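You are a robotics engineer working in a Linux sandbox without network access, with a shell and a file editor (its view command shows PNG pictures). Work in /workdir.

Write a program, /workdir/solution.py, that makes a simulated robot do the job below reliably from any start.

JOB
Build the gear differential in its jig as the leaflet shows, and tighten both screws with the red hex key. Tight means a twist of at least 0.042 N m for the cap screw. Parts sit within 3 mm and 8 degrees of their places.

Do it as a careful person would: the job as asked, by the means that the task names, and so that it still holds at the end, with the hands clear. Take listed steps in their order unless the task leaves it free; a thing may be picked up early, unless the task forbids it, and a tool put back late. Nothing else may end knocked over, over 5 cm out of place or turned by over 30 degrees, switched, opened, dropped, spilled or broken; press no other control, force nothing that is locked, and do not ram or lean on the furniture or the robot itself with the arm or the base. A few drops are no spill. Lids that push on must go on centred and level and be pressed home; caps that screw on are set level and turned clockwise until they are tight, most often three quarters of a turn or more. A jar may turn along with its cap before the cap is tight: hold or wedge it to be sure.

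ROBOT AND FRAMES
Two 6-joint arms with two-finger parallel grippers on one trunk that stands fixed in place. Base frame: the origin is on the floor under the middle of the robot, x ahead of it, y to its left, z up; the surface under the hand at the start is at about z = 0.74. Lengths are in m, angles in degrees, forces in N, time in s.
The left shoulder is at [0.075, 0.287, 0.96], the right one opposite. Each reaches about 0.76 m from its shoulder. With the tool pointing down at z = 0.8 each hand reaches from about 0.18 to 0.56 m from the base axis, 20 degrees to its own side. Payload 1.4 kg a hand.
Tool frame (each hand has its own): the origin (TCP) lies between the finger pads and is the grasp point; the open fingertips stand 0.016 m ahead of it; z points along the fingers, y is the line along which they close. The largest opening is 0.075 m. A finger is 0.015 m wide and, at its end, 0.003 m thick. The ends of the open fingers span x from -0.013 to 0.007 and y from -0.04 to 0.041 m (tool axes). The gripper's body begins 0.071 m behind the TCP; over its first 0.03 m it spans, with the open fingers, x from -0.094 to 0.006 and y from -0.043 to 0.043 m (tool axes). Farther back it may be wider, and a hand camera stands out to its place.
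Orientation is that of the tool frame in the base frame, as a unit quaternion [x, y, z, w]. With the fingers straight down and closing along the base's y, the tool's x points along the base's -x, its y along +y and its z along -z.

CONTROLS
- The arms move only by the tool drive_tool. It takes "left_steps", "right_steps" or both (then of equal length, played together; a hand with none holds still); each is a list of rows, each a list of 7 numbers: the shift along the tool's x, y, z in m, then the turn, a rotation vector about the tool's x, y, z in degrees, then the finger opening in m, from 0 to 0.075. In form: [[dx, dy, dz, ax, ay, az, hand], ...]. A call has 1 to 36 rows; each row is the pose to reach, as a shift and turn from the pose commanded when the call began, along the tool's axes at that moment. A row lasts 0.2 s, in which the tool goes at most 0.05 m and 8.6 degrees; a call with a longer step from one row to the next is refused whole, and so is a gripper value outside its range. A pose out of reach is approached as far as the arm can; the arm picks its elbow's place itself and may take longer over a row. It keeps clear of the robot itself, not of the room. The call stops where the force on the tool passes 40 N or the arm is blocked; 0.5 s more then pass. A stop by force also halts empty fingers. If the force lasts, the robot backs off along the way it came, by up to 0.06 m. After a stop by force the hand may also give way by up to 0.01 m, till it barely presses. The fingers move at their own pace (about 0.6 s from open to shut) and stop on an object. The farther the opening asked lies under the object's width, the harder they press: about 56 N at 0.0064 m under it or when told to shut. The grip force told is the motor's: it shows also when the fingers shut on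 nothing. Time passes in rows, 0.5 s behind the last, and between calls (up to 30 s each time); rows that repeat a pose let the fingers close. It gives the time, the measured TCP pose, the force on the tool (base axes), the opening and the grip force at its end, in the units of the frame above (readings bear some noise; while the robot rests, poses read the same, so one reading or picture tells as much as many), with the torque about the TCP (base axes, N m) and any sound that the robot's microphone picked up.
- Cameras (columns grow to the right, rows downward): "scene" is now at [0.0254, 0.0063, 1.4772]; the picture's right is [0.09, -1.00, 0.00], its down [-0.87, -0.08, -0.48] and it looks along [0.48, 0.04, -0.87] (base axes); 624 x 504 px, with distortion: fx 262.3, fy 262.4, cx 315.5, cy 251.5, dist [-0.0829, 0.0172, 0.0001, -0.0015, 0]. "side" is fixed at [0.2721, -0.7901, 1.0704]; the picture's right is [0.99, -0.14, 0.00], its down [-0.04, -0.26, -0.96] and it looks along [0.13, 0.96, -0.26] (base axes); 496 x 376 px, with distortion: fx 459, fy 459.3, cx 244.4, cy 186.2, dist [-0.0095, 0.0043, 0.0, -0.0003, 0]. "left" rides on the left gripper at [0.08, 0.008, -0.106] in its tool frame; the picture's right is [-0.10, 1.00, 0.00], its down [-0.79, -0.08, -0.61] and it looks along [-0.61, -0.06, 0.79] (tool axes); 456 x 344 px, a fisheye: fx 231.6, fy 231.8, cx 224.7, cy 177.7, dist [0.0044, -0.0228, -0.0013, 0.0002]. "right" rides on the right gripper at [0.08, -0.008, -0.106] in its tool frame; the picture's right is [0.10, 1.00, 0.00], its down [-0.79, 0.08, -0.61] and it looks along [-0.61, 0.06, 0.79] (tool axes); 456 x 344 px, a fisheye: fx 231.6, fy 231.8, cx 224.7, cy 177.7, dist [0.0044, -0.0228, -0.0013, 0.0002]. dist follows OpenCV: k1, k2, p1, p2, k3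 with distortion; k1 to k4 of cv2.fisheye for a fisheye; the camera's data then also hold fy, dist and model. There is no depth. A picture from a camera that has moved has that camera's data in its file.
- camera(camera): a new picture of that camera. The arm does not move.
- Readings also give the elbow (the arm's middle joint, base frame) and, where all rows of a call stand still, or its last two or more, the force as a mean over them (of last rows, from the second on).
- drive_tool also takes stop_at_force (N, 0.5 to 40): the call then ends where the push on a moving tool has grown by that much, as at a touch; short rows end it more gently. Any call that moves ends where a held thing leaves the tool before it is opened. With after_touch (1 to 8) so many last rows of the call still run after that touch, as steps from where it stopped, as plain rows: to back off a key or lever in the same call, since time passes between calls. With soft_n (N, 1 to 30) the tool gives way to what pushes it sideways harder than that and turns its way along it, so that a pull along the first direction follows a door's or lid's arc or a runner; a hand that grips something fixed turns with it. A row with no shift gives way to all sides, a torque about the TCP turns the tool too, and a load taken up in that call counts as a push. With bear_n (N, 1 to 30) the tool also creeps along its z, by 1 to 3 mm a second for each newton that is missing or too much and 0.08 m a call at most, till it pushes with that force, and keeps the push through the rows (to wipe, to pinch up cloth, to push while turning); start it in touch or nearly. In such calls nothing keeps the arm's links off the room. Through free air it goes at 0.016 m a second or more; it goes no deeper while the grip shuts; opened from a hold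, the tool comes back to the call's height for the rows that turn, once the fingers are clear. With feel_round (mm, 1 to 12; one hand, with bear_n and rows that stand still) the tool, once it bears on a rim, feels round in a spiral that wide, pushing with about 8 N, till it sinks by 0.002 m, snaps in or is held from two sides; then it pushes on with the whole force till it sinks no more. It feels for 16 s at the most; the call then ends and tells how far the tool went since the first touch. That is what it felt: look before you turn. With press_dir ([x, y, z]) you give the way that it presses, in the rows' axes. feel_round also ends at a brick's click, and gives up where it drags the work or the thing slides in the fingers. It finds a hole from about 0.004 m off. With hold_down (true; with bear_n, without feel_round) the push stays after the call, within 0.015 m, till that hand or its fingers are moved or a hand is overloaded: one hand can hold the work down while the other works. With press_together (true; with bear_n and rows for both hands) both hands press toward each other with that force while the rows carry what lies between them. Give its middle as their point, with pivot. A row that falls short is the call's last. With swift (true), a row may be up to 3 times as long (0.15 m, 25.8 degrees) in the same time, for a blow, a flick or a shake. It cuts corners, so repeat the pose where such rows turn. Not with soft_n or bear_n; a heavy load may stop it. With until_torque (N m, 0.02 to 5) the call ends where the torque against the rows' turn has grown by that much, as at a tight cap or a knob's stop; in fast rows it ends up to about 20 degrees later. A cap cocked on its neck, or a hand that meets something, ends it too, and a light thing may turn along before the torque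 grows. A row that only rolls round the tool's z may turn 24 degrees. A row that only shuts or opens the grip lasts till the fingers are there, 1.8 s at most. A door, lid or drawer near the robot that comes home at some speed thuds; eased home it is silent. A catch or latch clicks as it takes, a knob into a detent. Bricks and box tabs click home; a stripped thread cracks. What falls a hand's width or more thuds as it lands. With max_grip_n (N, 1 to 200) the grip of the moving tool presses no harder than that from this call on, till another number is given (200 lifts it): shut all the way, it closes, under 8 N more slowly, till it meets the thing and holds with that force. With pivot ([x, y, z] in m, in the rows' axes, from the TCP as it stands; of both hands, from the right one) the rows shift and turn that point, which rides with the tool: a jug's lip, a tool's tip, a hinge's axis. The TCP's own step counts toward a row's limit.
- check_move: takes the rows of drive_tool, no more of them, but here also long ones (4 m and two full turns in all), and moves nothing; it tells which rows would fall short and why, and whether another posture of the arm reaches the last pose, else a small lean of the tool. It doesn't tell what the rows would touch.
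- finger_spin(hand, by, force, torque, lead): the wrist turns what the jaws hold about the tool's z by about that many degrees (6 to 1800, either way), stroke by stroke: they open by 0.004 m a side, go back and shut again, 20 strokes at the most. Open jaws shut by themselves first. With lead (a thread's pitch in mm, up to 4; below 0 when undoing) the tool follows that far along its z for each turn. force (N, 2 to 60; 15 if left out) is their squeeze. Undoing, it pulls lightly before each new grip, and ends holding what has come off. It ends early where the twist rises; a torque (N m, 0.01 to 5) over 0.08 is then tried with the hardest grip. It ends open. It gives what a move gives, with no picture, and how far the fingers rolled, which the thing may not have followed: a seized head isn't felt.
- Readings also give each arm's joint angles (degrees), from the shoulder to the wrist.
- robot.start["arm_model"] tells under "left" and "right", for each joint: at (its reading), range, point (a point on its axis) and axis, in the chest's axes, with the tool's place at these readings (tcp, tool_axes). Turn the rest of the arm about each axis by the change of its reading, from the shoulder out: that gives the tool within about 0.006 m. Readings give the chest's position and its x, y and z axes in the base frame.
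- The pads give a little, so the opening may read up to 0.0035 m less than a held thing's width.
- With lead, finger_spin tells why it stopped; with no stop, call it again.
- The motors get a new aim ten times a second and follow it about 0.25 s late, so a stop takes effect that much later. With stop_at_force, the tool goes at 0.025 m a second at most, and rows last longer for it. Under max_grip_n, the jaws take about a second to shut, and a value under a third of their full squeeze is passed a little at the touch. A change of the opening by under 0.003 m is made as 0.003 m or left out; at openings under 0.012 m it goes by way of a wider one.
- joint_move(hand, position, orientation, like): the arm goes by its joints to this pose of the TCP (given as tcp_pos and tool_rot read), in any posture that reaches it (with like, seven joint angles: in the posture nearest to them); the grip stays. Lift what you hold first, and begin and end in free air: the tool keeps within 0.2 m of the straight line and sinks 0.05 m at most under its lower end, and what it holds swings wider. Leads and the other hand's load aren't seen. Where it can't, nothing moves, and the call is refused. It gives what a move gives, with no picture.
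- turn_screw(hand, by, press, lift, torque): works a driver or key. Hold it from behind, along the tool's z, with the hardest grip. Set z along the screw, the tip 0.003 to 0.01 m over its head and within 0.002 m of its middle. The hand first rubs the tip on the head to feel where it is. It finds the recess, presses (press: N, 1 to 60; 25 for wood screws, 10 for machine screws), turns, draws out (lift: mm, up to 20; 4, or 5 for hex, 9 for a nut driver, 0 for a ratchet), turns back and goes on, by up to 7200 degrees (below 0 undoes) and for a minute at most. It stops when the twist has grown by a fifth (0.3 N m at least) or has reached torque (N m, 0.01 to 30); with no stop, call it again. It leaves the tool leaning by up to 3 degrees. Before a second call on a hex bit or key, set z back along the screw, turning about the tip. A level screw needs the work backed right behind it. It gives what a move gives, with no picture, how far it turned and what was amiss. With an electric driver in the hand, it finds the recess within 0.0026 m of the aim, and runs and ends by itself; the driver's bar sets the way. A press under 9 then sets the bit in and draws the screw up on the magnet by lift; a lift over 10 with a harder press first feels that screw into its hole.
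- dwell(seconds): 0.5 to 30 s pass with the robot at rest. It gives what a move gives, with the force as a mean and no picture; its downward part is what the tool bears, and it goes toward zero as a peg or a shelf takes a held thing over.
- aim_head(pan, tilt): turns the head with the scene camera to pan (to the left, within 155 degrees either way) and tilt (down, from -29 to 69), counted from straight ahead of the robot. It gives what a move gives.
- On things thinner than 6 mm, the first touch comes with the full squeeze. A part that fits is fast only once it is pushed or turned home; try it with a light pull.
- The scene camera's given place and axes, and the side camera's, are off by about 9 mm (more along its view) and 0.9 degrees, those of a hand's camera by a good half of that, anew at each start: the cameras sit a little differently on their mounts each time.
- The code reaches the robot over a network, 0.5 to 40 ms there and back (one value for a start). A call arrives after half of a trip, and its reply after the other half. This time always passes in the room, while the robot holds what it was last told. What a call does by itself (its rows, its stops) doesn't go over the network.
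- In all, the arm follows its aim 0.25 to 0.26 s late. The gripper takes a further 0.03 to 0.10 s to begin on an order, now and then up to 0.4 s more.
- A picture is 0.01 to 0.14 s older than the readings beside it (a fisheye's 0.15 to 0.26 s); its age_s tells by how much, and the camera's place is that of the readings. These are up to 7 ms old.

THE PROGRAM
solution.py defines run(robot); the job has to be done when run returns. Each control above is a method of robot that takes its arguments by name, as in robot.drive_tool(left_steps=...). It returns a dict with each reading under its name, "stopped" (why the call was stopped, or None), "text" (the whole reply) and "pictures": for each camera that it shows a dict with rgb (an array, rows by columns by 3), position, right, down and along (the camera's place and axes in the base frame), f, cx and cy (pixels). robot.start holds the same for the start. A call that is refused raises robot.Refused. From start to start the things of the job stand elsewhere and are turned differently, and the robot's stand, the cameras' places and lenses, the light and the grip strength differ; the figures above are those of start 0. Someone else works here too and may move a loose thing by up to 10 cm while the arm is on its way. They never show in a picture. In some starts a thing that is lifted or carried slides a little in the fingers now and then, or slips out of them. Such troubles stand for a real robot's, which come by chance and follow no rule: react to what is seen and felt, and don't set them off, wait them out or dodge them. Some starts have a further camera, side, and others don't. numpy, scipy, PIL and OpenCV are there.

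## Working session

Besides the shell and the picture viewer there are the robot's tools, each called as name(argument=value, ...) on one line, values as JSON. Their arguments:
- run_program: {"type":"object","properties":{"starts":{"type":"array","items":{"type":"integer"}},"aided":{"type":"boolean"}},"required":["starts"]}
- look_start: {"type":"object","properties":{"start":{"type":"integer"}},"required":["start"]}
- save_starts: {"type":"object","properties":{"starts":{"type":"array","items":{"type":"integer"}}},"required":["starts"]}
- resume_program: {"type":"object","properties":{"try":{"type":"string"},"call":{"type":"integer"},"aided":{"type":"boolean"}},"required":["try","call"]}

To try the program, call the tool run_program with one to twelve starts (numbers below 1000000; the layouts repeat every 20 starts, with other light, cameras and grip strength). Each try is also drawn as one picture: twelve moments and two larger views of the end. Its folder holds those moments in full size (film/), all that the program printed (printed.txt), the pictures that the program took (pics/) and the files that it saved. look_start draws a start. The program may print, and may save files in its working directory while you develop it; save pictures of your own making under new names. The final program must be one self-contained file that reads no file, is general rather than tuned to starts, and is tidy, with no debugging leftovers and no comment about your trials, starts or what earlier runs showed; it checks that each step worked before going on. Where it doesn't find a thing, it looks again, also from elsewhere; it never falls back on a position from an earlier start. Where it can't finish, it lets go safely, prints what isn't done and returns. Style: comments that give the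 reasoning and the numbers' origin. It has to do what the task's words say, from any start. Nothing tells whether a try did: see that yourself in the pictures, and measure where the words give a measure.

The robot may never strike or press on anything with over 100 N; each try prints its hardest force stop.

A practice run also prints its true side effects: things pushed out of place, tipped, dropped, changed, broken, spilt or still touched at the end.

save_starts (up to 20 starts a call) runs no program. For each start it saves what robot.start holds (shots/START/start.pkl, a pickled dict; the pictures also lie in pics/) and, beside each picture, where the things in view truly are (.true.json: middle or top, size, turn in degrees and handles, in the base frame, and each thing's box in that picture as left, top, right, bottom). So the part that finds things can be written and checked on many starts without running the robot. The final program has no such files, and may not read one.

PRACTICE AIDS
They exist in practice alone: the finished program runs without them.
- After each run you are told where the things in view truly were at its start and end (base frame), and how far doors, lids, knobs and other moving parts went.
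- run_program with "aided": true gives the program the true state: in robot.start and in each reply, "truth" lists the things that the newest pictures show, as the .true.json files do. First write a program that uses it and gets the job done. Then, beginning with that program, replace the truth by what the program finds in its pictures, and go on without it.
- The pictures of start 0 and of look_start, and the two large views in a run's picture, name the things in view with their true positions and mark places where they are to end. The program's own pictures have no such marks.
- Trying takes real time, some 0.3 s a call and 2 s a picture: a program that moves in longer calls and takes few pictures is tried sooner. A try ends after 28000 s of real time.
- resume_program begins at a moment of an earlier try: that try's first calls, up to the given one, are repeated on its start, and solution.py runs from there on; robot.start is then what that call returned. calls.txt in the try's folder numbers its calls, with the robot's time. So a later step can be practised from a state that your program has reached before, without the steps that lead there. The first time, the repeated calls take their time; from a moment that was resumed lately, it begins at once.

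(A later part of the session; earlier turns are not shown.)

```bash
cd /workdir && cat src/j_handle.py
```

```text
# ---------------------------------------------------------------------------- taking parts

class Hold:
    """A way to hold a part: the point between the pads (mm along its axis), the width there, and how far the
    fingertips reach past that point; the squeeze, and the closing directions that work (degrees).

    Let go on the table within `sway` degrees of upright the part rights itself; it lies at a tilt of `lying`.
    """

    def __init__(self, height, width, past, sway=0, lying=90, force=200, turns=range(0, 360, 15), flip=False):
        self.point, self.width, self.past = height * MM * Z, width * MM, past * MM
        self.sway, self.lying, self.force, self.turns = sway, lying, force, turns
        self.upright = rx(math.pi) if flip else np.eye(3)
        self.eased = max(self.width + 0.006, 0.014)  # the opening that lets go; under 12 mm the jaws swing wider

    def grip(self, turn, lean, depth=1.0, side=0.0):
        """The tool in the part's frame; `depth` scales the reach past the point, `side` (mm) moves it off the middle."""
        R = self.upright @ pointing([0, 0, 0], turn, lean)[:3, :3]
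        return frame(self.point, R) @ frame([side * MM, 0, depth * self.past - 0.016])

    def tilt(self, R):
        """By how many degrees a part turned by R is off upright."""
        return math.acos(np.clip(R[2, :3] @ self.upright[:, 2], -1, 1)) / RAD

    def has(self, opening):
        """Whether the jaws' reading fits this part; the pads give by up to 2 mm."""
        return -0.003 < opening - self.width < 0.0015


HOLDS = {"case": Hold(31, 54, 8, 8), "lower sun": Hold(32, 28, 4.5, 0, 72),
         "cross": Hold(4.7, 27.8, 2.2, 25, turns=range(0, 360, 90)), "upper sun": Hold(9, 8, 8, 15, 108, flip=True),
         "gasket": Hold(0.75, 54.2, 2.5, 25, force=6), "ring": Hold(16.5, 19.4, 5, 20),
         "first screw": Hold(16, 6.6, 3, 0, 84), "second screw": Hold(16, 6.6, 3, 0, 84),
         "key": Hold(86, 13.2, 20, turns=(0, 180)), "bearing": Hold(4.5, 31.8, 3.5, 25), "cup": Hold(12, 16, 6, 15)}
FALLEN_KEY = Hold(86, 54.5, 5, turns=(90, 270))  # lying flat, only the ends of its handle are free

# Where the full hold has no room, shallower ones and ones by a fingertip's corner may do: depth, side and cost.
VARIANTS = ((1, 0, 0), (0.6, 0, 0.8), (0.6, -3, 1.1), (0.6, 3, 1.1), (0.3, 0, 1.7), (0.3, -3.5, 2), (0.3, 3.5, 2))
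LEANS = [*range(-130, -50, 10), *range(-50, 51, 5), *range(60, 131, 10)]

# `grip` is the tool in the part's frame, `opening` the jaws' on the way there, `place` where the part is to go.
Plan = collections.namedtuple("Plan", "cost hand hold grip opening place")


def backed(T, by):
    """The tool's pose T drawn back half upward and half along itself, square to the closing line."""
    way = Z - T[:3, 2]
    return lifted(T, by * unit(way - (way @ T[:3, 1]) * T[:3, 1]))


def likelier(view, old, new, scene):
    """Whether a picture's colours side with a thing's new pose wherever the old one would look different."""
    px = view.project(np.concatenate([apply(t.T, t.shape.skin) for t in (old, new)]))
    px = np.stack(np.meshgrid(*np.linspace(px.min(0), px.max(0), 70).T), -1).reshape(-1, 2)
    px, rest = px[view.usable(px)], [t for t in scene if t.name != old.name]
    a, b = (trace([t] + rest, view.T[:3, 3], view.rays(px))[1] for t in (old, new))
    differ = norm(a - b, axis=1) > 60
    if differ.sum() < 40:
        return False
    seen = view.sample(px[differ])
    likelier.last = differ.sum(), (norm(seen - b[differ], axis=1) < norm(seen - a[differ], axis=1)).mean()  #dev
    return (norm(seen - b[differ], axis=1) < norm(seen - a[differ], axis=1)).mean() > 0.55


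def slid(view, thing, tool, scene):
    """The pose and its covariance if a picture shows that a thing has slid between the pads, else None."""
    axes, before = np.kron(np.eye(2), tool[:3, :3]), agreement([Edges(view, thing, scene)])
    for size in (1, 2.5) if before < 0.3 else (1,):
        trial = thing.at(thing.T)
        slip = axes @ spread([1.5 * size, 0.3, 2 * size], [1, 5 * size, 1]) @ axes.T + spread([0, 0, 2 * size], 0)
        after, cov = fit_thing(trial, [view], scene, slip)
        likelier.last = None  #dev
        sure = after > max(0.35, before + 0.15) and likelier(view, thing, trial, scene)
        if after > before + 0.1 or before < 0.3: print("   watch %.2f %.2f" % (before, after), (gap(trial.T, thing.T) * SC).round(1), likelier.last, "SLIP" * bool(sure))  #dev
        if sure:
            return trial.T, cov
    return None


class Handler(Stock):
    """Plans grips, picks parts up with them, and puts them down."""

    def __init__(self, robot):
        super().__init__(robot)
        self.homes, self.tried = {}, []

    def strain(self, hand, T, *more):
        """How awkward a working pose is for the arm, from 0; infinite if it or one of `more` is out of reach."""
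        q = hand.joints_for(T, 5 * RAD)
        if q is None or any(hand.joints_for(pose, 4 * RAD) is None for pose in more):
            return math.inf
        spare = np.minimum(q - hand.chain.lo, hand.chain.hi - q)
        spare[0], spare[2] = spare[0] + 10 * RAD, q[2] - hand.chain.crank - 15 * RAD
        return (np.maximum(0, 1 - spare / (25 * RAD)) ** 2).sum() + 0.1 * abs(q[5]) + 0.3 * abs(q[4])

    def crowding(self, hand, T, fingers, name):
        """How close a working pose comes to other things than the named one, from 0 to 2.3; infinite if it touches."""
        q = hand.joints_for(T, 2 * RAD)
        room = -1 if q is None else self.room(hand, q, fingers, None, (name, "left", "right"), far=0.009)
        return 1.5 * (math.exp(-room / 0.0025) + math.exp(-room / 0.0007)) if room > 0.0003 else math.inf

    def plan(self, thing, uses):
        """The cheapest Plan for taking a thing, or None.

        `uses(hand, grip)` lists what the job can do with a grip, each as its cost and the thing's pose at its place.
        Reach is quickly checked and room slowly, so room is checked in the order of the other costs.
        """
        hold = FALLEN_KEY if thing.name == "key" and thing.T[2, 2] < 0.7 else HOLDS[thing.name]
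        options, best, least = [], None, 2.0
        for hand, lean, turn in itertools.product(self.hands, LEANS, hold.turns):
            grip = hold.grip(turn, lean)
            T = thing.T @ grip
            if T[2, 2] < -0.4 and abs(T[2, 1]) < 0.62:
                cost = self.strain(hand, T, backed(T, 0.05), lifted(T, 0.04)) + abs(lean) / 25 + 2 * (1 + T[2, 2])
                # A way that was tried before has failed, so one at least 25 degrees from it is preferred.
                cost += sum(1.5 for who, R in self.tried if who is hand and (R * T[:3, :3]).sum() > 2.8)
                options += [(cost + more + variant[2], hand, (turn, lean, *variant[:2]), place)
                            for more, place in (uses(hand, grip) if cost < math.inf else ()) for variant in VARIANTS]
        openings = {min(0.075, max(0.014, hold.width + gap)): cost for gap, cost in ((0.016, 0), (0.009, 0.3))}
        swept = {opening: finger_shape(hold.width, opening) for opening in [*openings, hold.eased]}
        loose, takes, leaves = finger_shape(hold.width + 0.003), {}, {}

        def taking(hand, T):
            fingers, palm, _ = hand.body(T, loose)
            if apart(fingers, thing, 0.002) > 0.0001 and apart(palm, thing, 0.005) > 0.004:
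                for opening, cost in openings.items():
                    cost += self.crowding(hand, T, swept[opening], thing.name)
                    if cost < math.inf and self.crowding(hand, backed(T, 0.016), swept[opening], thing.name) < math.inf:
                        yield cost, opening

        for cost, hand, way, place in sorted(options, key=lambda option: option[0]):
            if best and cost + 0.6 * least > best.cost:
                break
            grip = hold.grip(*way)
            if (hand, way) not in takes:
                takes[hand, way] = min(taking(hand, thing.T @ grip), default=(math.inf, None))
            tight, opening = takes[hand, way]
            if opening:
                key = hand, *(place @ grip).round(4).ravel()
                if key not in leaves:
                    leaves[key] = self.crowding(hand, place @ grip, swept[hold.eased], thing.name)
                tight += leaves[key]
                least = min(least, tight)
                if cost + tight < (best.cost if best else math.inf):
                    best = Plan(cost + tight, hand, hold, grip, opening, place)
        return best

    def placing(self, places, rise):
        """The `uses` for `plan` when a thing is to come down from `rise` above to any of some poses."""
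        rated = {}

        def uses(hand, grip):
            for place in places:
                T = place @ grip
                key = hand, *T.round(4).ravel()
                if key not in rated:
                    rated[key] = self.strain(hand, T, lifted(T, rise))
                if rated[key] < math.inf:
                    yield rated[key], place
        return uses

    def free_spots(self, name):
        """Two bare places on the table, as far from other things as may be, that both hands reach well."""
        xy = np.stack(np.meshgrid(np.arange(0.22, 0.52, 0.02), np.arange(-0.16, 0.17, 0.02)), -1).reshape(-1, 2)
        xy = xy[within(self.table, xy, 0.05)]
        pts = np.c_[xy, np.full(len(xy), TABLE + 0.005)]
        clear = np.min([norm(xy[:, None] - apply(t.T, t.shape.skin[::3])[:, :2], axis=2).min(1)
                        for t in [*self.things.values(), *self.walls] if t.name != name], 0)
        clear[np.min([self.things[mark].distance(pts) for mark in MARKS], 0) < 0] = 0
        cost = 6 * np.exp(-clear / 0.035) + [sum(min(1.5, self.strain(
            hand, pointing(p + 0.04 * Z, bearing(hand, p)))) for hand in self.hands) for p in pts]
        first = pts[cost.argmin()]
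        return first, pts[(cost + 9 * (norm(pts - first, axis=1) < 0.09)).argmin()]

    def resting(self, thing, most=4):
        """The `uses` for `plan` when a thing is to be put on a free spot: upright if that can be done, else lying."""
        hold, spots, rated = HOLDS[thing.name], self.free_spots(thing.name), {}

        def rest(spot, roll, pitch, grip):
            T = pointing(spot, roll, pitch) @ inv(grip)
            return lifted(T, np.r_[(spot - thing.at(T).centre())[:2], TABLE - lowest(thing.at(T))])

        def ways(hand, grip):
            for pitch in range(-60, 61, 5):
                tilt = hold.tilt(pointing(Z, 0, pitch) @ inv(grip))
                cost = tilt / 25 + 3 * (hold.sway == 0) if tilt < hold.sway + 2.6 else 5 if abs(tilt - hold.lying) < 8 else None
                for i, roll in itertools.product(range(2), range(0, 360, 20)) if cost is not None else ():
                    T = rest(spots[i], roll, pitch, grip) @ grip
                    yield cost + i + 2 * (1 + T[2, 2]) + self.strain(hand, T, lifted(T, 0.04), backed(T, 0.04)), i, roll, pitch

        def uses(hand, grip):
            key = hand, *(grip[2, :3]).round(3)
            if key not in rated:
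                # The best way of each quarter turn, as the room may rule some out.
                found = sorted(way for way in ways(hand, grip) if way[0] < math.inf)
                rated[key] = sorted({(way[1], way[2] // 40): way for way in found[::-1]}.values())[:most]
            return [(cost, rest(spots[i], roll, pitch, grip)) for cost, i, roll, pitch in rated[key]]
        return uses

    def confirm(self, hand, thing):
        score = self.look(hand, thing).scores[thing.name]
        if score is not None and score < 0.13:
            raise Trouble(f"the {thing.name} is no longer where it was")

    def take(self, thing, plan):
        """Picks a thing up and lifts it clear of whatever it stood in."""
        _, hand, hold, grip, opening, _ = plan
        dev_plan(thing, plan)  #dev
        allow, near = np.r_[0.7 * MM, 0.7 * MM, 1.0 * MM, [1.5 * RAD] * 3], min(hold.past, 0.01) + 0.014
        self.park(self.other(hand))
        hand.jaws, hand.hold = opening, hold
        self.tried.append((hand, (thing.T @ grip)[:3, :3]))
        self.travel(hand, backed(thing.T @ grip, 0.045))
        self.confirm(hand, thing)
        hand.slide(backed(thing.T @ grip, near))
        self.confirm(hand, thing)
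        hand.settle(backed(thing.T @ grip, near), thing.centre(), allow * [2, 2, 4, 1, 1, 1], 3)
        hand.slide(backed(thing.T @ grip, 0.002), 0.008)
        for _ in range(2):
            self.look(hand, thing)
            hand.settle(thing.T @ grip, apply(thing.T, hold.point), allow)
        hand.grip(0, hold.force)
        print("gripped", hand.opening, (gap(hand.tool(), thing.T @ grip) * SC).round(1))  #dev
        self.homes[thing.name], self.sightings[thing.name] = thing.T.copy(), []
        for board in MARKS[1:]:
            self.world.loosen(self.things[board], spread([0.2, 0.2, 0], [0, 0, 0.1]))
        if not hold.has(hand.opening):
            hand.grip(opening)
            self.world.loosen(thing, spread(1.5, 3))
            raise Trouble(f"the grip on the {thing.name} failed")

        # The pads centre the part and square it; a round one keeps its turn about its own axis.
        held = inv(hand.tool()) @ thing.T
        point, axis, turn = apply(held, hold.point), held[:3, 2], np.cross(held[:3, :3] @ grip[:3, 1], Y)
        turn -= (turn @ axis) * axis * (len(hold.turns) > 4)
        thing.T = hand.tool() @ frame(point * [1, 0, 1], rot(turn)) @ frame(-point) @ held
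        axes = np.kron(np.eye(2), hand.tool()[:3, :3])
        self.world.put(thing, axes @ spread([0.4, 0.5, 0.4], [1.5, 1, 1.5]) @ axes.T, hand)
        self.look(hand, thing)
        hand.withdraw(lifted(hand.tool(), 0.048 if thing.name == "key" else 0.035))
        self.watch(hand, True)
        print("in hand", hand.opening, (gap(inv(hand.tool()) @ thing.T @ grip, np.eye(4)) * SC).round(1))  #dev

    def watch(self, hand, measure=False):
        """Looks, and checks in that picture that the held part has not slid in the fingers.

        The hand's camera always sees the part from the same side, so its errors would add up from picture to
        picture; the part is measured anew only where it has plainly moved, or if that is asked for.
        """
        thing = self.world.held(hand)
        if not hand.hold.has(hand.opening):
            raise Trouble(f"the {thing.name} has slipped out")
        view = self.look(hand)
        moved = slid(view, thing, hand.tool(), self.world.scene(hand))
        if moved:
            thing.T, hand.unsure = moved[0], True
            self.world.put(thing, moved[1] + spread(0.2, 0.5), hand)
        elif measure:
            self.world.measure(hand, view, thing, PRESENT)
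        view.cache = {}

    def observe(self, hand, point):
        """Has the other hand look at the held part near `point`; the holding hand's camera can't tell its distance."""
        thing, other = self.world.held(hand), self.other(hand)
        self.watch(hand)
        ray, cov = unit(thing.centre() - (hand.tool() @ hand.eye())[:3, 3]), spread(0.4, [1, 1, 0.5])
        cov[:3, :3] += np.outer(ray, ray) * (2 * MM) ** 2
        self.world.loosen(thing, cov)
        before = self.world.grips[thing.name][1]  #dev
        # Hands get closest side by side, so the part is viewed near the picture's edge.
        for course, slope in ((0, 20), (25, 35), (-25, 35)):
            views = self.behold(other, point, course, slope, 0.26, thing, across=-math.copysign(0.9, other.chain.base[1]))
            if views and (views[0].scores[thing.name] or 0) > 0.35:
                break
        self.watch(hand, True)
        print("   observed", (gap(thing.T, hand.tool() @ before) * SC).round(1), "at point", ((apply(thing.T @ inv(hand.tool() @ before), point) - point) * 1e3).round(1))  #dev
        self.park(other)
        hand.unsure = False

    def let_go(self, hand, T, cov, rise=0.04):
        """Opens the fingers, takes the part to be at T from now on, and draws the hand up."""
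        thing = self.world.held(hand)
        hand.grip(hand.hold.eased)
        thing.T, hand.unsure = T.copy(), False
        self.world.put(thing, cov)
        self.last_seen[thing.name] = thing.centre()
        hand.withdraw(backed(hand.tool(), rise))

    def set_down(self, hand, T):
        """Stands the held thing down at T, on the table or a board."""
        thing = self.world.held(hand)

        def goal(up):
            return lifted(T @ inv(self.world.grips[thing.name][1]), up)

        self.travel(hand, goal(0.035))
        self.watch(hand)
        hand.slide(goal(0.005), 0.01)
        self.watch(hand)
        hand.settle(goal(0.003), T[:3, 3], np.r_[3 * MM, 3 * MM, 1.5 * MM, [1.5 * RAD] * 3], 4)
        hand.touch_down(thing.centre(), lowest(thing) - lowest(thing.at(T)) + 0.001, 1)
        print("   set down", (gap(thing.T, T) * SC).round(1))  #dev
        self.let_go(hand, thing.T, spread(2, 5))

    def put_aside(self, hand):
        """Puts the held thing on a free spot, or failing that where it was taken from."""
        thing, grip = self.world.held(hand), inv(self.load(hand)[1])
        fingers = finger_shape(hand.hold.width, hand.hold.eased)
        rests = [(cost + self.crowding(hand, T @ grip, fingers, thing.name), T) for cost, T in self.resting(thing, 12)(hand, grip)]
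        self.set_down(hand, min(rests + [(20, self.homes[thing.name])], key=lambda rest: rest[0])[1])
```

```bash
cd /workdir && cat src/k_fit.py src/l_key.py; cat go.py; cat src/dev.py
```

```text
# ---------------------------------------------------------------------------- putting parts in

class Fit:
    """How a part sits on its base and gets there, in mm.

    `at` is its frame in the base's, `folds` the number of turns about its axis that are as good. It begins to
    engage at each of the `heights` over its seat, and is let go at `drop`, where the fingers would meet the case.
    `twist` (degrees) is how far it is wiggled if it does not go in, `push` (N) how hard it is pressed home.
    """

    def __init__(self, base, at, folds, heights, drop=0, twist=0, push=0):
        self.base, self.at, self.folds, self.twist, self.push = base, at, folds, twist * RAD, push
        self.heights, self.drop = np.array(heights) * MM, drop * MM


ROUND = 24  # folds that stand for any turn
FITS = {"case": Fit("jig", spot(0, 0, 28.5, 90), 2, [14.3], twist=5),
        "lower sun": Fit("case", spot(0, 0, -10.3), ROUND, [29.8], 24),
        "cross": Fit("case", spot(0, 0, 31.5, 45), 4, [8.8], 5.8, 5),
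        "upper sun": Fit("case", spot(0, 0, 73.3) @ frame(R=rx(math.pi)), ROUND, [3], 1.5),
        "gasket": Fit("case", spot(0, 0, 38.3), 4, [5.7], 3),
        "ring": Fit("case", spot(0, 0, 39.8), 4, [33.5, 4.2], twist=4),
        "first screw": Fit("ring", spot(PITCH / MM, 0, -2.3), ROUND, [9.5]),
        "second screw": Fit("ring", spot(PITCH / MM, 0, -2.3, 180), ROUND, [9.5]),
        "bearing": Fit("ring", spot(0, 0, 9.9), ROUND, [11.1], push=20),
        "cup": Fit("ring", spot(0, 0, 21.2), ROUND, [12.3], twist=35, push=15)}
GAP = 2.5 * MM  # a part is lined up this far over where it engages; heights are known to about a millimetre
# Where a part is offered, against the aim, while it does not go in: holes take it from about 0.5 mm off.
OFFERS = [np.zeros(3)] * 2 + [rz((a + 40 * r) * RAD) @ X * r * MM for r in (0.7, 1.4) for a in (0, 180, 60, 240, 120, 300)]


class Fitter(Handler):
    """Puts the parts in, and checks each."""

    def __init__(self, robot):
        super().__init__(robot)
        self.fits, self.done = dict(FITS), []

    def seat(self, name, fold=0):
        """A part's place on its base as that is known now. The base stands level."""
        fit, base = self.fits[name], self.things[self.fits[name].base]
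        T = frame(base.centre(), rz(heading(base.T))) @ frame(-base.shape.mid)
        return T @ fit.at @ frame(R=rz(2 * math.pi * fold / fit.folds))

    def headroom(self, name):
        """The height over its seat at which a part passes 15 mm over all that is built there."""
        seat = self.seat(name)
        top = max([TABLE] + [apply(t.T, t.shape.skin)[:, 2].max() for t in self.things.values()
                             if t.name in self.done and norm((t.centre() - seat[:3, 3])[:2]) < 0.06])
        return 0.015 + max(self.fits[name].heights[0] + GAP, top - lowest(self.things[name].at(seat)))

    def unsettle(self):
        """Allows for the case's play in the jig, a millimetre and two or three degrees, after it was touched."""
        for name in self.firm[len(MARKS):]:
            self.world.loosen(self.things[name], spread([0.5, 0.5, 0.05], [0.05, 0.05, 0.8]))

    def line_up(self, hand, goal, foot, allow, height=GAP):
        """Brings the tool to `height` over the pose goal(), on the arc along which touch_down will take it there.

        `foot` is the point of the held thing that has to be exact.
        """
        thing = self.world.held(hand)
        for _ in range(2):
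            self.watch(hand)
            if hand.unsure:
                self.observe(hand, apply(thing.T, foot))
            point = apply(goal() @ self.load(hand)[1], foot)
            way = hand.downward(point)
            hand.settle(lifted(goal(), way * height / way[2]), point + way * height / way[2], allow)

    def enter(self, hand, name, fold, height, floor):
        """Gets the held part started where it engages, at `height` over its seat, and takes it down to `floor`."""
        thing, fit = self.things[name], self.fits[name]
        foot = Z * (thing.shape.lo if thing.T[2, 2] > 0 else thing.shape.hi)
        allow = np.r_[0.3 * MM, 0.3 * MM, MM, RAD, RAD, (0.7 if 1 < fit.folds < ROUND else 3) * RAD]

        def goal(up):
            return lifted(self.seat(name, fold) @ inv(self.load(hand)[1]), offer + up * Z)

        def over():
            return thing.T[2, 3] - self.seat(name)[2, 3]

        for count, offer in enumerate(OFFERS):
            hand.slide(goal(height + GAP + 0.002), 0.008, count == 0)
            hand.unsure |= count in (1, 8)
            self.line_up(hand, lambda: goal(height), foot, allow)
            print("   hover", count, (gap(thing.T, self.seat(name, fold)) * SC).round(1), end="")  #dev
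            hand.touch_down(apply(thing.T, foot), over() - height + 0.0015, 1.5)
            print(" touch", (gap(thing.T, self.seat(name, fold)) * SC).round(1), end="")  #dev
            hand.slide(goal(floor - 0.001), 0.003, False)
            print(" down", (gap(thing.T, self.seat(name, fold)) * SC).round(1), hand.force)  #dev
            for start, end in ((0, 1), (1, 0), (0, -1), (-1, 0)) if fit.twist else ():
                if over() > floor + 0.0018:
                    hand.press_round(goal(floor), apply(thing.T, foot), start * fit.twist, end * fit.twist, 3)
                    print("   twist", (gap(thing.T, self.seat(name, fold)) * SC).round(1), hand.force)  #dev
            self.unsettle()
            if over() < floor + 0.0018:
                return
        hand.withdraw(lifted(hand.tool(), 0.01))
        raise Trouble(f"the {name} does not go in")

    def insert(self, hand, name, fold):
        thing, fit = self.things[name], self.fits[name]
        self.travel(hand, lifted(self.seat(name, fold) @ inv(self.load(hand)[1]), self.headroom(name)))
        self.watch(hand, True)
        for height in fit.heights:
            self.enter(hand, name, fold, height, max(fit.drop, height - 0.006))
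        # Folds are alike, so the part's axes are now counted like its base's; a round part keeps its own.
        seat = self.seat(name)
        seat = turned(seat, seat[:3, 3], (heading(thing.T) - heading(seat)) * (fit.folds == ROUND))
        if fit.heights[-1] - 0.006 > fit.drop:
            hand.slide(lifted(hand.tool(), (seat - thing.T)[:3, 3] + (fit.drop - 0.001) * Z), 0.004, False)
        print("   home", (gap(thing.T, seat) * SC).round(1), hand.force)  #dev
        if fit.push:
            hand.touch_down(thing.centre(), 0, fit.push)
            print("   pushed", (gap(thing.T, seat) * SC).round(1), hand.force)  #dev
            hand.touch_down(thing.centre(), 0, 0)
        self.unsettle()
        self.let_go(hand, seat, spread([0.6, 0.6, 0.3], [0.3, 0.3, 1.5]), max(0.03, self.headroom(name) - fit.drop))

    def inspect(self, hand, name):
        """Looks from two sides at a part that has been put in, and raises Trouble if it is seen to be amiss."""
        thing, seat = self.things[name], self.seat(name)
        point, slope = thing.centre(), 20 if name == "lower sun" else 40
        views = sum((self.behold(hand, point, bearing(hand, point) + turn, slope, 0.18, thing) for turn in (-45, 45)), [])
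        scene, best = [t for t in self.things.values() if t is not thing], (0, None, None)
        for up in np.r_[0, 0.004:self.fits[name].heights[0] + GAP:0.005]:
            trial = thing.at(lifted(thing.T, up))
            score, cov = fit_thing(trial, views, scene, spread([1.5, 1.5, 2], [5, 5, 3]))
            print("   inspect %.0f: %.2f" % (up * 1e3, score), (gap(trial.T, thing.T) * SC).round(1))  #dev
            best = max(best, (score + 0.05 * (up == 0), trial, cov), key=lambda fit: fit[0])
            if best[0] > 0.5:
                break
        score, trial, cov = best
        dev_thing(self, name, "placed")  #dev
        if score < 0.3:
            # It can't be made out here; unless it turns up on the table, the fingers' word has to do.
            try:
                self.hunt(name)
            except Trouble:
                self.world.put(thing, spread(0.6, 1))
                return
            raise Trouble(f"the {name} has fallen off")
        off = trial.centre() - apply(seat, thing.shape.mid)
        if abs(off[2]) > 0.0024 or norm(off[:2]) > 0.0035 or HOLDS[name].tilt(trial.T) > 8:
            self.world.put(trial, cov + spread(0.5, 1))
            raise Trouble(f"the {name} does not sit right")

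    def fetch(self, name):
        """Takes a part so that it can be put in. Returns the hand and the fold of the seat.

        A part that lies awkwardly is first stood up on a free spot, unless it would hardly stay standing.
        """
        fit, hold = self.fits[name], HOLDS[name]
        for rounds_left in (3, 2, 1, 0):
            thing = self.study(name)
            seats = [lifted(self.seat(name, fold), fit.drop) for fold in range(fit.folds)]
            plan = self.plan(thing, self.placing(seats, self.headroom(name) - fit.drop))
            awkward = plan is None or hold.sway and hold.tilt(thing.T) > 15 and abs(plan.grip[2, 2]) < math.cos(27 * RAD)
            detour = self.plan(thing, self.resting(thing)) if awkward and rounds_left and name != "key" else None
            if detour:
                self.take(thing, detour)
                self.set_down(detour.hand, detour.place)
                self.tried.pop()
            elif plan:
                self.take(thing, plan)
                return plan.hand, [seat is plan.place for seat in seats].index(True)
            else:
                break
        raise Trouble(f"no grip on the {name}")

    def put_in(self, name):
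        hand, fold = self.fetch(name)
        self.insert(hand, name, fold)
        self.inspect(hand, name)
        if name in ("case", "ring"):
            self.firm.append(name)


# ---------------------------------------------------------------------------- tightening, and the whole job

SCREWS = ("first screw", "second screw")
SCREW_RUN = 4.5 * MM  # from the start of its thread to tight
THREAD = 0.7 * MM / (2 * math.pi)  # advance per radian
SOCKET = 2.7 * MM  # how deep the key sinks into a head
SIXTH = 60 * RAD  # the key fits again after this turn
# The wrist gives by a degree for each 0.175 N m, and that lag is read more surely than the torque. This much of
# it, twice running, is three times the twist that is asked for and far less than the thread bears.
TIGHT = 0.8 * RAD


class Builder(Fitter):
    """Tightens the screws with the key, and runs the job."""

    def head(self, name):
        """The top of a screw that stands on the start of its thread."""
        return apply(self.seat(name), SHAPES["screw"].hi * Z)

    def sweep(self, hand, grip, name, careful=False):
        """The longest run of headings, as (low, high), over which a hand can hold the key on a screw."""
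        key, top, fine = self.things["key"], self.head(name), []
        for angle in np.arange(0, 360, 5) * RAD:
            low, high = (hand.joints_for(frame(top + up * Z, rz(angle)) @ grip, 4 * RAD) for up in (-0.008, 0.008))
            fine.append(low is not None and high is not None and abs(low[4]) < 60 * RAD and (
                not careful or self.room(hand, low, None, (key, inv(grip)), (name, "ring", "case", "gasket"), 0.007) > 0.005))
        length, last = max((len(list(itertools.takewhile(bool, (fine * 2)[i:i + 72]))), i) for i in range(72))
        return last * 5 * RAD, (last + length - 1) * 5 * RAD

    def fetch_key(self):
        """Takes the key with the lean that gives the longest strokes on both screws. Returns the hand."""
        key, rated = self.study("key"), {}
        if "key" not in self.fits:
            board = self.things["flange board"]
            self.fits["key"] = Fit(board.name, spot(*KEY_TUBE, 7.9) @ frame(R=rz(heading(key.T) - heading(board.T))), 1, [35.5], 10)
        if key.T[2, 2] < 0.7:
            self.put_in("key")
            key = self.study("key")
        home = lifted(self.seat("key"), self.fits["key"].drop)

        def uses(hand, grip):
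            way = hand, *grip[2, :3].round(3)
            if way not in rated:
                sixths = [(high - low - 4 * RAD) // SIXTH for low, high in (self.sweep(hand, grip, name) for name in SCREWS)]
                rated[way] = sum(2.5 / n for n in sixths) if min(sixths) > 0 else math.inf
            cost = rated[way] + self.strain(hand, home @ grip, lifted(home @ grip, 0.045))
            return [(cost, home)] * int(cost < math.inf)

        plan = self.plan(key, uses)
        if plan is None:
            raise Trouble("no grip on the key reaches the screws")
        self.take(key, plan)
        return plan.hand

    def key_hand(self):
        return self.world.grips["key"][0] if "key" in self.world.grips else None

    def tighten(self, name):
        """Runs a screw down with strokes of the key, lifting it and turning back between them, until it is tight."""
        hand = self.key_hand() or self.fetch_key()
        key, screw, top = self.things["key"], self.things[name], self.head(name)
        low, high = self.sweep(hand, inv(self.load(hand)[1]), name, True)
        if high - low < SIXTH:
            raise Trouble(f"there is no room to turn the {name}")
        print("sweep", name, hand.name, round(low / RAD), round(high / RAD))  #dev
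        aim, phase, misses, strained, lags, total = apply(screw.T, SHAPES["screw"].hi * Z), high, 0, 0, [], 0
        allow = np.r_[0.25 * MM, 0.25 * MM, 0.7 * MM, RAD, RAD, 2.5 * RAD]

        def pose(angle, point):
            return frame(point, rz(angle)) @ inv(self.load(hand)[1])

        self.park(self.other(hand))
        self.travel(hand, pose((low + high) / 2, top + 0.035 * Z) if hand.joints_for(pose((low + high) / 2, top + 0.035 * Z)) is not None
                    else pose((low + high) / 2, top + 0.008 * Z))
        self.watch(hand)
        hand.slide(pose((low + high) / 2, top + 0.008 * Z), 0.01)
        self.observe(hand, top + 0.03 * Z)
        angle = (low + high) / 2
        for count in range(150):
            start, offer = high - (high - phase) % SIXTH, aim + OFFERS[max(0, misses - 2) % len(OFFERS)]
            hand.glide(hand.follow(pose(a, offer + 0.006 * Z) for a in np.linspace(angle, start, 30)), 0.04)
            hand.unsure |= misses % 8 == 7
            self.line_up(hand, lambda: pose(start, offer), np.zeros(3), allow, 2 * MM)
            print(" stroke %d miss %d start %.0f" % (count, misses, start / RAD), "aim", ((aim - self.head(name)) * 1e3).round(1), "hover", ((key.T[:3, 3] - offer) * 1e3).round(1), end="")  #dev
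            hand.touch_down(key.T[:3, 3], key.T[2, 3] - aim[2], 3)
            print(" touch", ((key.T[:3, 3] - offer) * 1e3).round(1))  #dev
            angle, step, inside, fresh = start, 20 * RAD, False, []
            while angle > low + RAD and strained < 2:
                step = min(step, angle - low)
                if inside:
                    hand.press_round(pose(angle, offer - SOCKET * Z), offer - SOCKET * Z, 0, -step, 5)
                else:
                    angle += wrap(heading(key.T) - angle)
                    hand.press_round(hand.tool(), key.T[:3, 3], 0, -step, 3)
                angle -= step
                off, lag = key.T[:3, 3] - offer, wrap(heading(key.T) - angle)
                inside = off[2] < -0.6 * SOCKET and norm(off[:2]) < 2.5 * MM
                usual = [old for a, old in lags if abs(a - angle) < 15 * RAD]
                excess = lag - (min(np.median(usual), RAD) if len(usual) > 2 else 0.3 * RAD)
                fresh += [(angle, lag)] * int(inside)
                strained = strained + 1 if excess > TIGHT and inside else 0
                total += step * inside
                aim = aim - THREAD * step * inside * Z
                print("    %4.0f" % (angle / RAD), (off * 1e3).round(1), "lag %.2f ex %.2f" % (lag / RAD, excess / RAD), "in" * int(inside), "total %.0f" % (total / RAD), hand.force, hand.torque)  #dev
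                step = (40 if inside and excess < TIGHT / 2 else 20) * RAD
                if not inside and norm(off[:2]) > 1.8 * MM:
                    break
            lags += fresh
            # The twist is taken off before the key is drawn, or it would lift the case with it.
            angle += wrap(heading(key.T) - angle)
            phase = angle + (8 * RAD if strained else RAD) if inside else angle - 20 * RAD
            hand.press_round(hand.tool(), key.T[:3, 3], 0, 2.5 * RAD, 0)
            self.unsettle()
            if inside:
                self.watch(hand)
                dev_screw(self, name)  #dev
                aim = np.r_[key.T[:2, 3], (aim[2] + key.T[2, 3] + SOCKET) / 2]
                screw.T = lifted(screw.T, aim - apply(screw.T, SHAPES["screw"].hi * Z))
            misses = 0 if inside else misses + 1
            for _ in range(3):
                if key.T[2, 3] < aim[2] + 0.0035:
                    hand.slide(lifted(hand.tool(), aim[2] + 0.006 - key.T[2, 3]), 0.004, False)
            if strained >= 2:
                hand.withdraw(lifted(hand.tool(), 0.03))
                return
            if misses > 24 or total > 2.5 * SCREW_RUN / THREAD:
                break
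        raise Trouble(f"the {name} does not get tight")

    def return_key(self):
        hand = self.key_hand()
        if hand:
            self.insert(hand, "key", 0)
            self.inspect(hand, "key")
        else:
            self.put_in("key")

    def recover(self):
        """After a mishap: forgets what is lost, gets the hands clear, and puts down what is held but the key."""
        for hand in self.hands:
            thing = self.world.held(hand)
            if thing and not hand.hold.has(hand.opening):
                self.last_seen[thing.name] = thing.centre()
                self.world.forget(thing.name)
                hand.grip(hand.hold.eased)
            if not hand.exact:
                hand.resync()
            if hand.tool()[2, 3] < 0.93:
                hand.withdraw(lifted(hand.tool(), 0.04) if self.world.held(hand) else backed(hand.tool(), 0.04))
        self.unsettle()
        for hand in self.hands:
            if self.world.held(hand) and hand is not self.key_hand():
                self.put_aside(hand)

    def attempt(self, step, *arguments):
        self.tried = []
        for count in range(5):
            try:
                if count:
                    self.recover()
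                return step(*arguments)
            except Trouble as trouble:
                print(f"{trouble}; trying again")
        raise Trouble("five attempts failed")

    def build(self):
        if self.table is None:
            self.take_stock()
            dev_mark(self, "stock")  #dev
        names = list(FITS)
        steps = ([(name, self.put_in, name) for name in names[:8]] + [(name + " tight", self.tighten, name) for name in SCREWS]
                 + [("key back", self.return_key)] + [(name, self.put_in, name) for name in names[8:]])
        for title, *step in steps:
            if title not in self.done:
                self.attempt(*step)
                self.done.append(title)
                dev_mark(self, title)  #dev
        for hand in self.hands:
            self.park(hand)


def run(robot):
    builder = Builder(robot)
    try:
        builder.build()
    except Trouble as trouble:
        print(f"Not done: {trouble}")
_run=run
def run(robot):
    import traceback
    try: _run(Rec(robot))
    except Exception: print(traceback.format_exc());raise
import pickle as _pk, time as _tm, os as _os, io as _io
np.set_printoptions(precision=3,suppress=True,linewidth=170)
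SC=np.array([1e3,1e3,1e3,57.3,57.3,57.3])
_out=None
def print(*a,**k):
    global _out
    import builtins,sys
    if __name__=='lib' or __name__=='__main__' and 'robot_link' not in sys.argv[0]: return builtins.print(*a,**k)
    if _out is None: _out=open('out.txt','w')
    builtins.print(*a,file=_out,flush=True)
class Rec:
    """dev only: logs calls"""
    def __init__(s,robot):
        s.r=robot;s.start=robot.start;s.Refused=robot.Refused;s.f=open('log.pkl','wb');s.n=0;s.tag=None;s.truth={};s.t=0
        s.put('start',{},robot.start)
    def put(s,name,k,r):
        r=dict(r);s.t=r.get('t',s.t)
        if r.get('truth'):
            s.last_truth=r['truth']
            for n in {t['name'] for t in r['truth']}:
                new=[t for t in r['truth'] if t['name']==n]
                old=[o for o in s.truth.get(n,[]) if all(norm(np.array(o['centre'])-t['centre'])>.006 for t in new)]
                s.truth[n]=(new+old)[:2 if n in('sun gear','cap screw') else 1]
        if r.get('pictures'): r['pictures']={c:{**p,'rgb':cv2.imencode('.png',p['rgb'])[1]} for c,p in r['pictures'].items() if c=='scene' or name=='start'}
        _pk.dump((name,k,r,s.tag),s.f);s.f.flush()
    def __getattr__(s,name):
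        def f(**k):
            try: r=getattr(s.r,name)(**k)
            except s.Refused as e:
                print('REFUSED',name,e);raise
            s.n+=1;s.put(name,k,r)
            if name in('finger_spin','turn_screw') or r.get('stopped') or 'bear_n' in k or 'sound' in r.get('text','') or 'out of reach' in r.get('text',''):
                print('  [%d %s] %s | %s'%(s.n,name,(r.get('stopped') or '')[:110],' ; '.join(l for l in r['text'].split('\n') if not l.startswith(('left_','right_','chest','head pan','stopped','t:','truth')))[:200]))
            return r
        return f
def load_log(d):
    L=[];f=open(d+'/log.pkl','rb')
    while True:
        try: e=_pk.load(f)
        except EOFError: break
        for p in (e[2].get('pictures') or {}).values(): p['rgb']=cv2.imdecode(p['rgb'],1)
        L.append(e)
    return L
def rpose(r,h): return frame(r[h+'_tcp_pos'],Rotation.from_quat(r[h+'_tool_rot']).as_matrix())
def down(p,yaw=0,pitch=0,side=0): return frame(p,rz(yaw*RAD)@rx(side*RAD)@ry((180-pitch)*RAD))
class _P(_pk.Pickler):
    def persistent_id(s,o):
        if isinstance(o,type) and globals().get(o.__name__) is o and o.__module__ not in('builtins',) and not o.__module__.startswith(('scipy','numpy')): return 'c:'+o.__name__
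        if isinstance(o,Rec): return 'robot'
        if isinstance(o,Shape):
            for k,v in SHAPES.items():
                if v is o: return 's:'+k
    def reducer_override(s,o):
        if type(o).__name__ in globals() and globals()[type(o).__name__] is type(o) and hasattr(o,'__dict__') and not type(o).__module__.startswith(('scipy','numpy')):
            d=dict(o.__dict__)
            if 'cache' in d: d['cache']={}
            return (_blank_proxy,(type(o),),d)
        return NotImplemented
import copyreg as _cr
_blank_proxy=object.__new__
def dev_dump(o,f): _P(open(f,'wb')).dump(o)
def dev_load(f,robot=None):
    class U(_pk.Unpickler):
        def persistent_load(s,p): return robot if p=='robot' else SHAPES[p[2:]] if p[0]=='s' else globals()[p[2:]]
    return U(open(f,'rb')).load()
_t0=_tm.time()
def dev_mark(cell,name):
    cell.ncalls=cell.robot.n;cell.seen_truth=cell.robot.truth
    dev_dump(cell,'cp_%s.pkl'%name.replace(' ','_'))
    import resource
    print('=== CHECKPOINT',name,'call',cell.robot.n,'t',cell.robot.t,'real %.0f cpu %.0f MB %d'%(_tm.time()-_t0,_tm.process_time(),resource.getrusage(0).ru_maxrss/1024))
def dev_resume(robot,run,name):
    c=dev_load('/workdir/runs/%s/cp_%s.pkl'%(run,name.replace(' ','_')),robot);robot.n=c.ncalls;robot.truth=c.seen_truth
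    return c
def dev_look(cell,hand,view,wanted):
    n=cell.robot.n;o=[]
    for k,v in view.scores.items():
        if v is None: continue
        f=view.last[k];o.append('%s %.2f'%(k,v)+(' %s v%.1f m%.0f'%((f[0]*SC).round(1),f[1],f[2]) if any(t.name==k for t in wanted) or f[2]>25 else ''))
    print(' look',n,hand.name,'|'.join(o),'' if view.steady else 'UNSTEADY')
    _os.makedirs('v',exist_ok=True);held=cell.world.held(hand)
    dev_dump((view,[t.at(t.T.copy()) for t in cell.things.values()],[t.name for t in wanted]+([held.name] if held else []),hand.tool()),'v/%04d.pkl'%n)
TRUE_NAME={'key':'red hex key','case':'differential case','gasket':'gasket','bearing':'hub bearing','ring':'ring gear','cross':'planet cross','sun':'sun gear','cup':'drive cup','screw':'cap screw'}
def dev_off(cell):
    j=cell.robot.truth.get('differential jig');J=cell.things['jig'].T
    if not j: return np.eye(4)
    return frame([*j[0]['centre'][:2],TABLE],rz((j[0]['yaw']+90)*RAD))@inv(J)
def dev_thing(cell,name,tag):
    t=cell.things[name];T=dev_off(cell)@t.T;c=apply(T,t.shape.mid);ts=cell.robot.truth.get(TRUE_NAME[KIND[name]],[])
    o='  THING %s %s %s tilt %.0f yaw %.0f'%(name,tag,(c*1e3).round(1),math.acos(np.clip(T[2,2],-1,1))/RAD,math.atan2(T[1,0],T[0,0])/RAD)
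    if ts:
        u=min(ts,key=lambda u:norm(u['centre']-c));d=(u['centre']-c)*1e3
        o+=' | truth %s tilt %d yaw %d'%(d.round(1),u['tilt'],u['yaw'])+' BAD'*int(norm(d)>3.5 or abs(u['tilt']-math.acos(np.clip(T[2,2],-1,1))/RAD)>6)
    print(o)
def dev_plan(thing,found):
    cost,hand,hold,grip,opening,place=found
    print("plan",thing.name,hand.name,round(cost,2),(hand.joints_for(thing.T@grip,0)/RAD).round(0),(hand.joints_for(place@grip,0)/RAD).round(0),round(opening,3),"lean %.0f"%(math.acos(min(1,abs(grip[2,2])))/RAD),(apply(inv(grip),hold.point)*1e3).round(1),'to',(place[:3,3]*1e3).round(),'tilt %.0f'%hold.tilt(place))
def dev_screw(cell,name):
    p=cell.head(name);o=[t for t in getattr(cell.robot,'last_truth',[]) if t['name']=='red hex key' or t['name']=='cap screw' and norm(np.array(t['centre'][:2])-apply(dev_off(cell),p)[:2])<.01]
    if o: print('    truth',[(t['name'][:3],t['centre'][2],t['yaw'],t['tilt']) for t in o])
```

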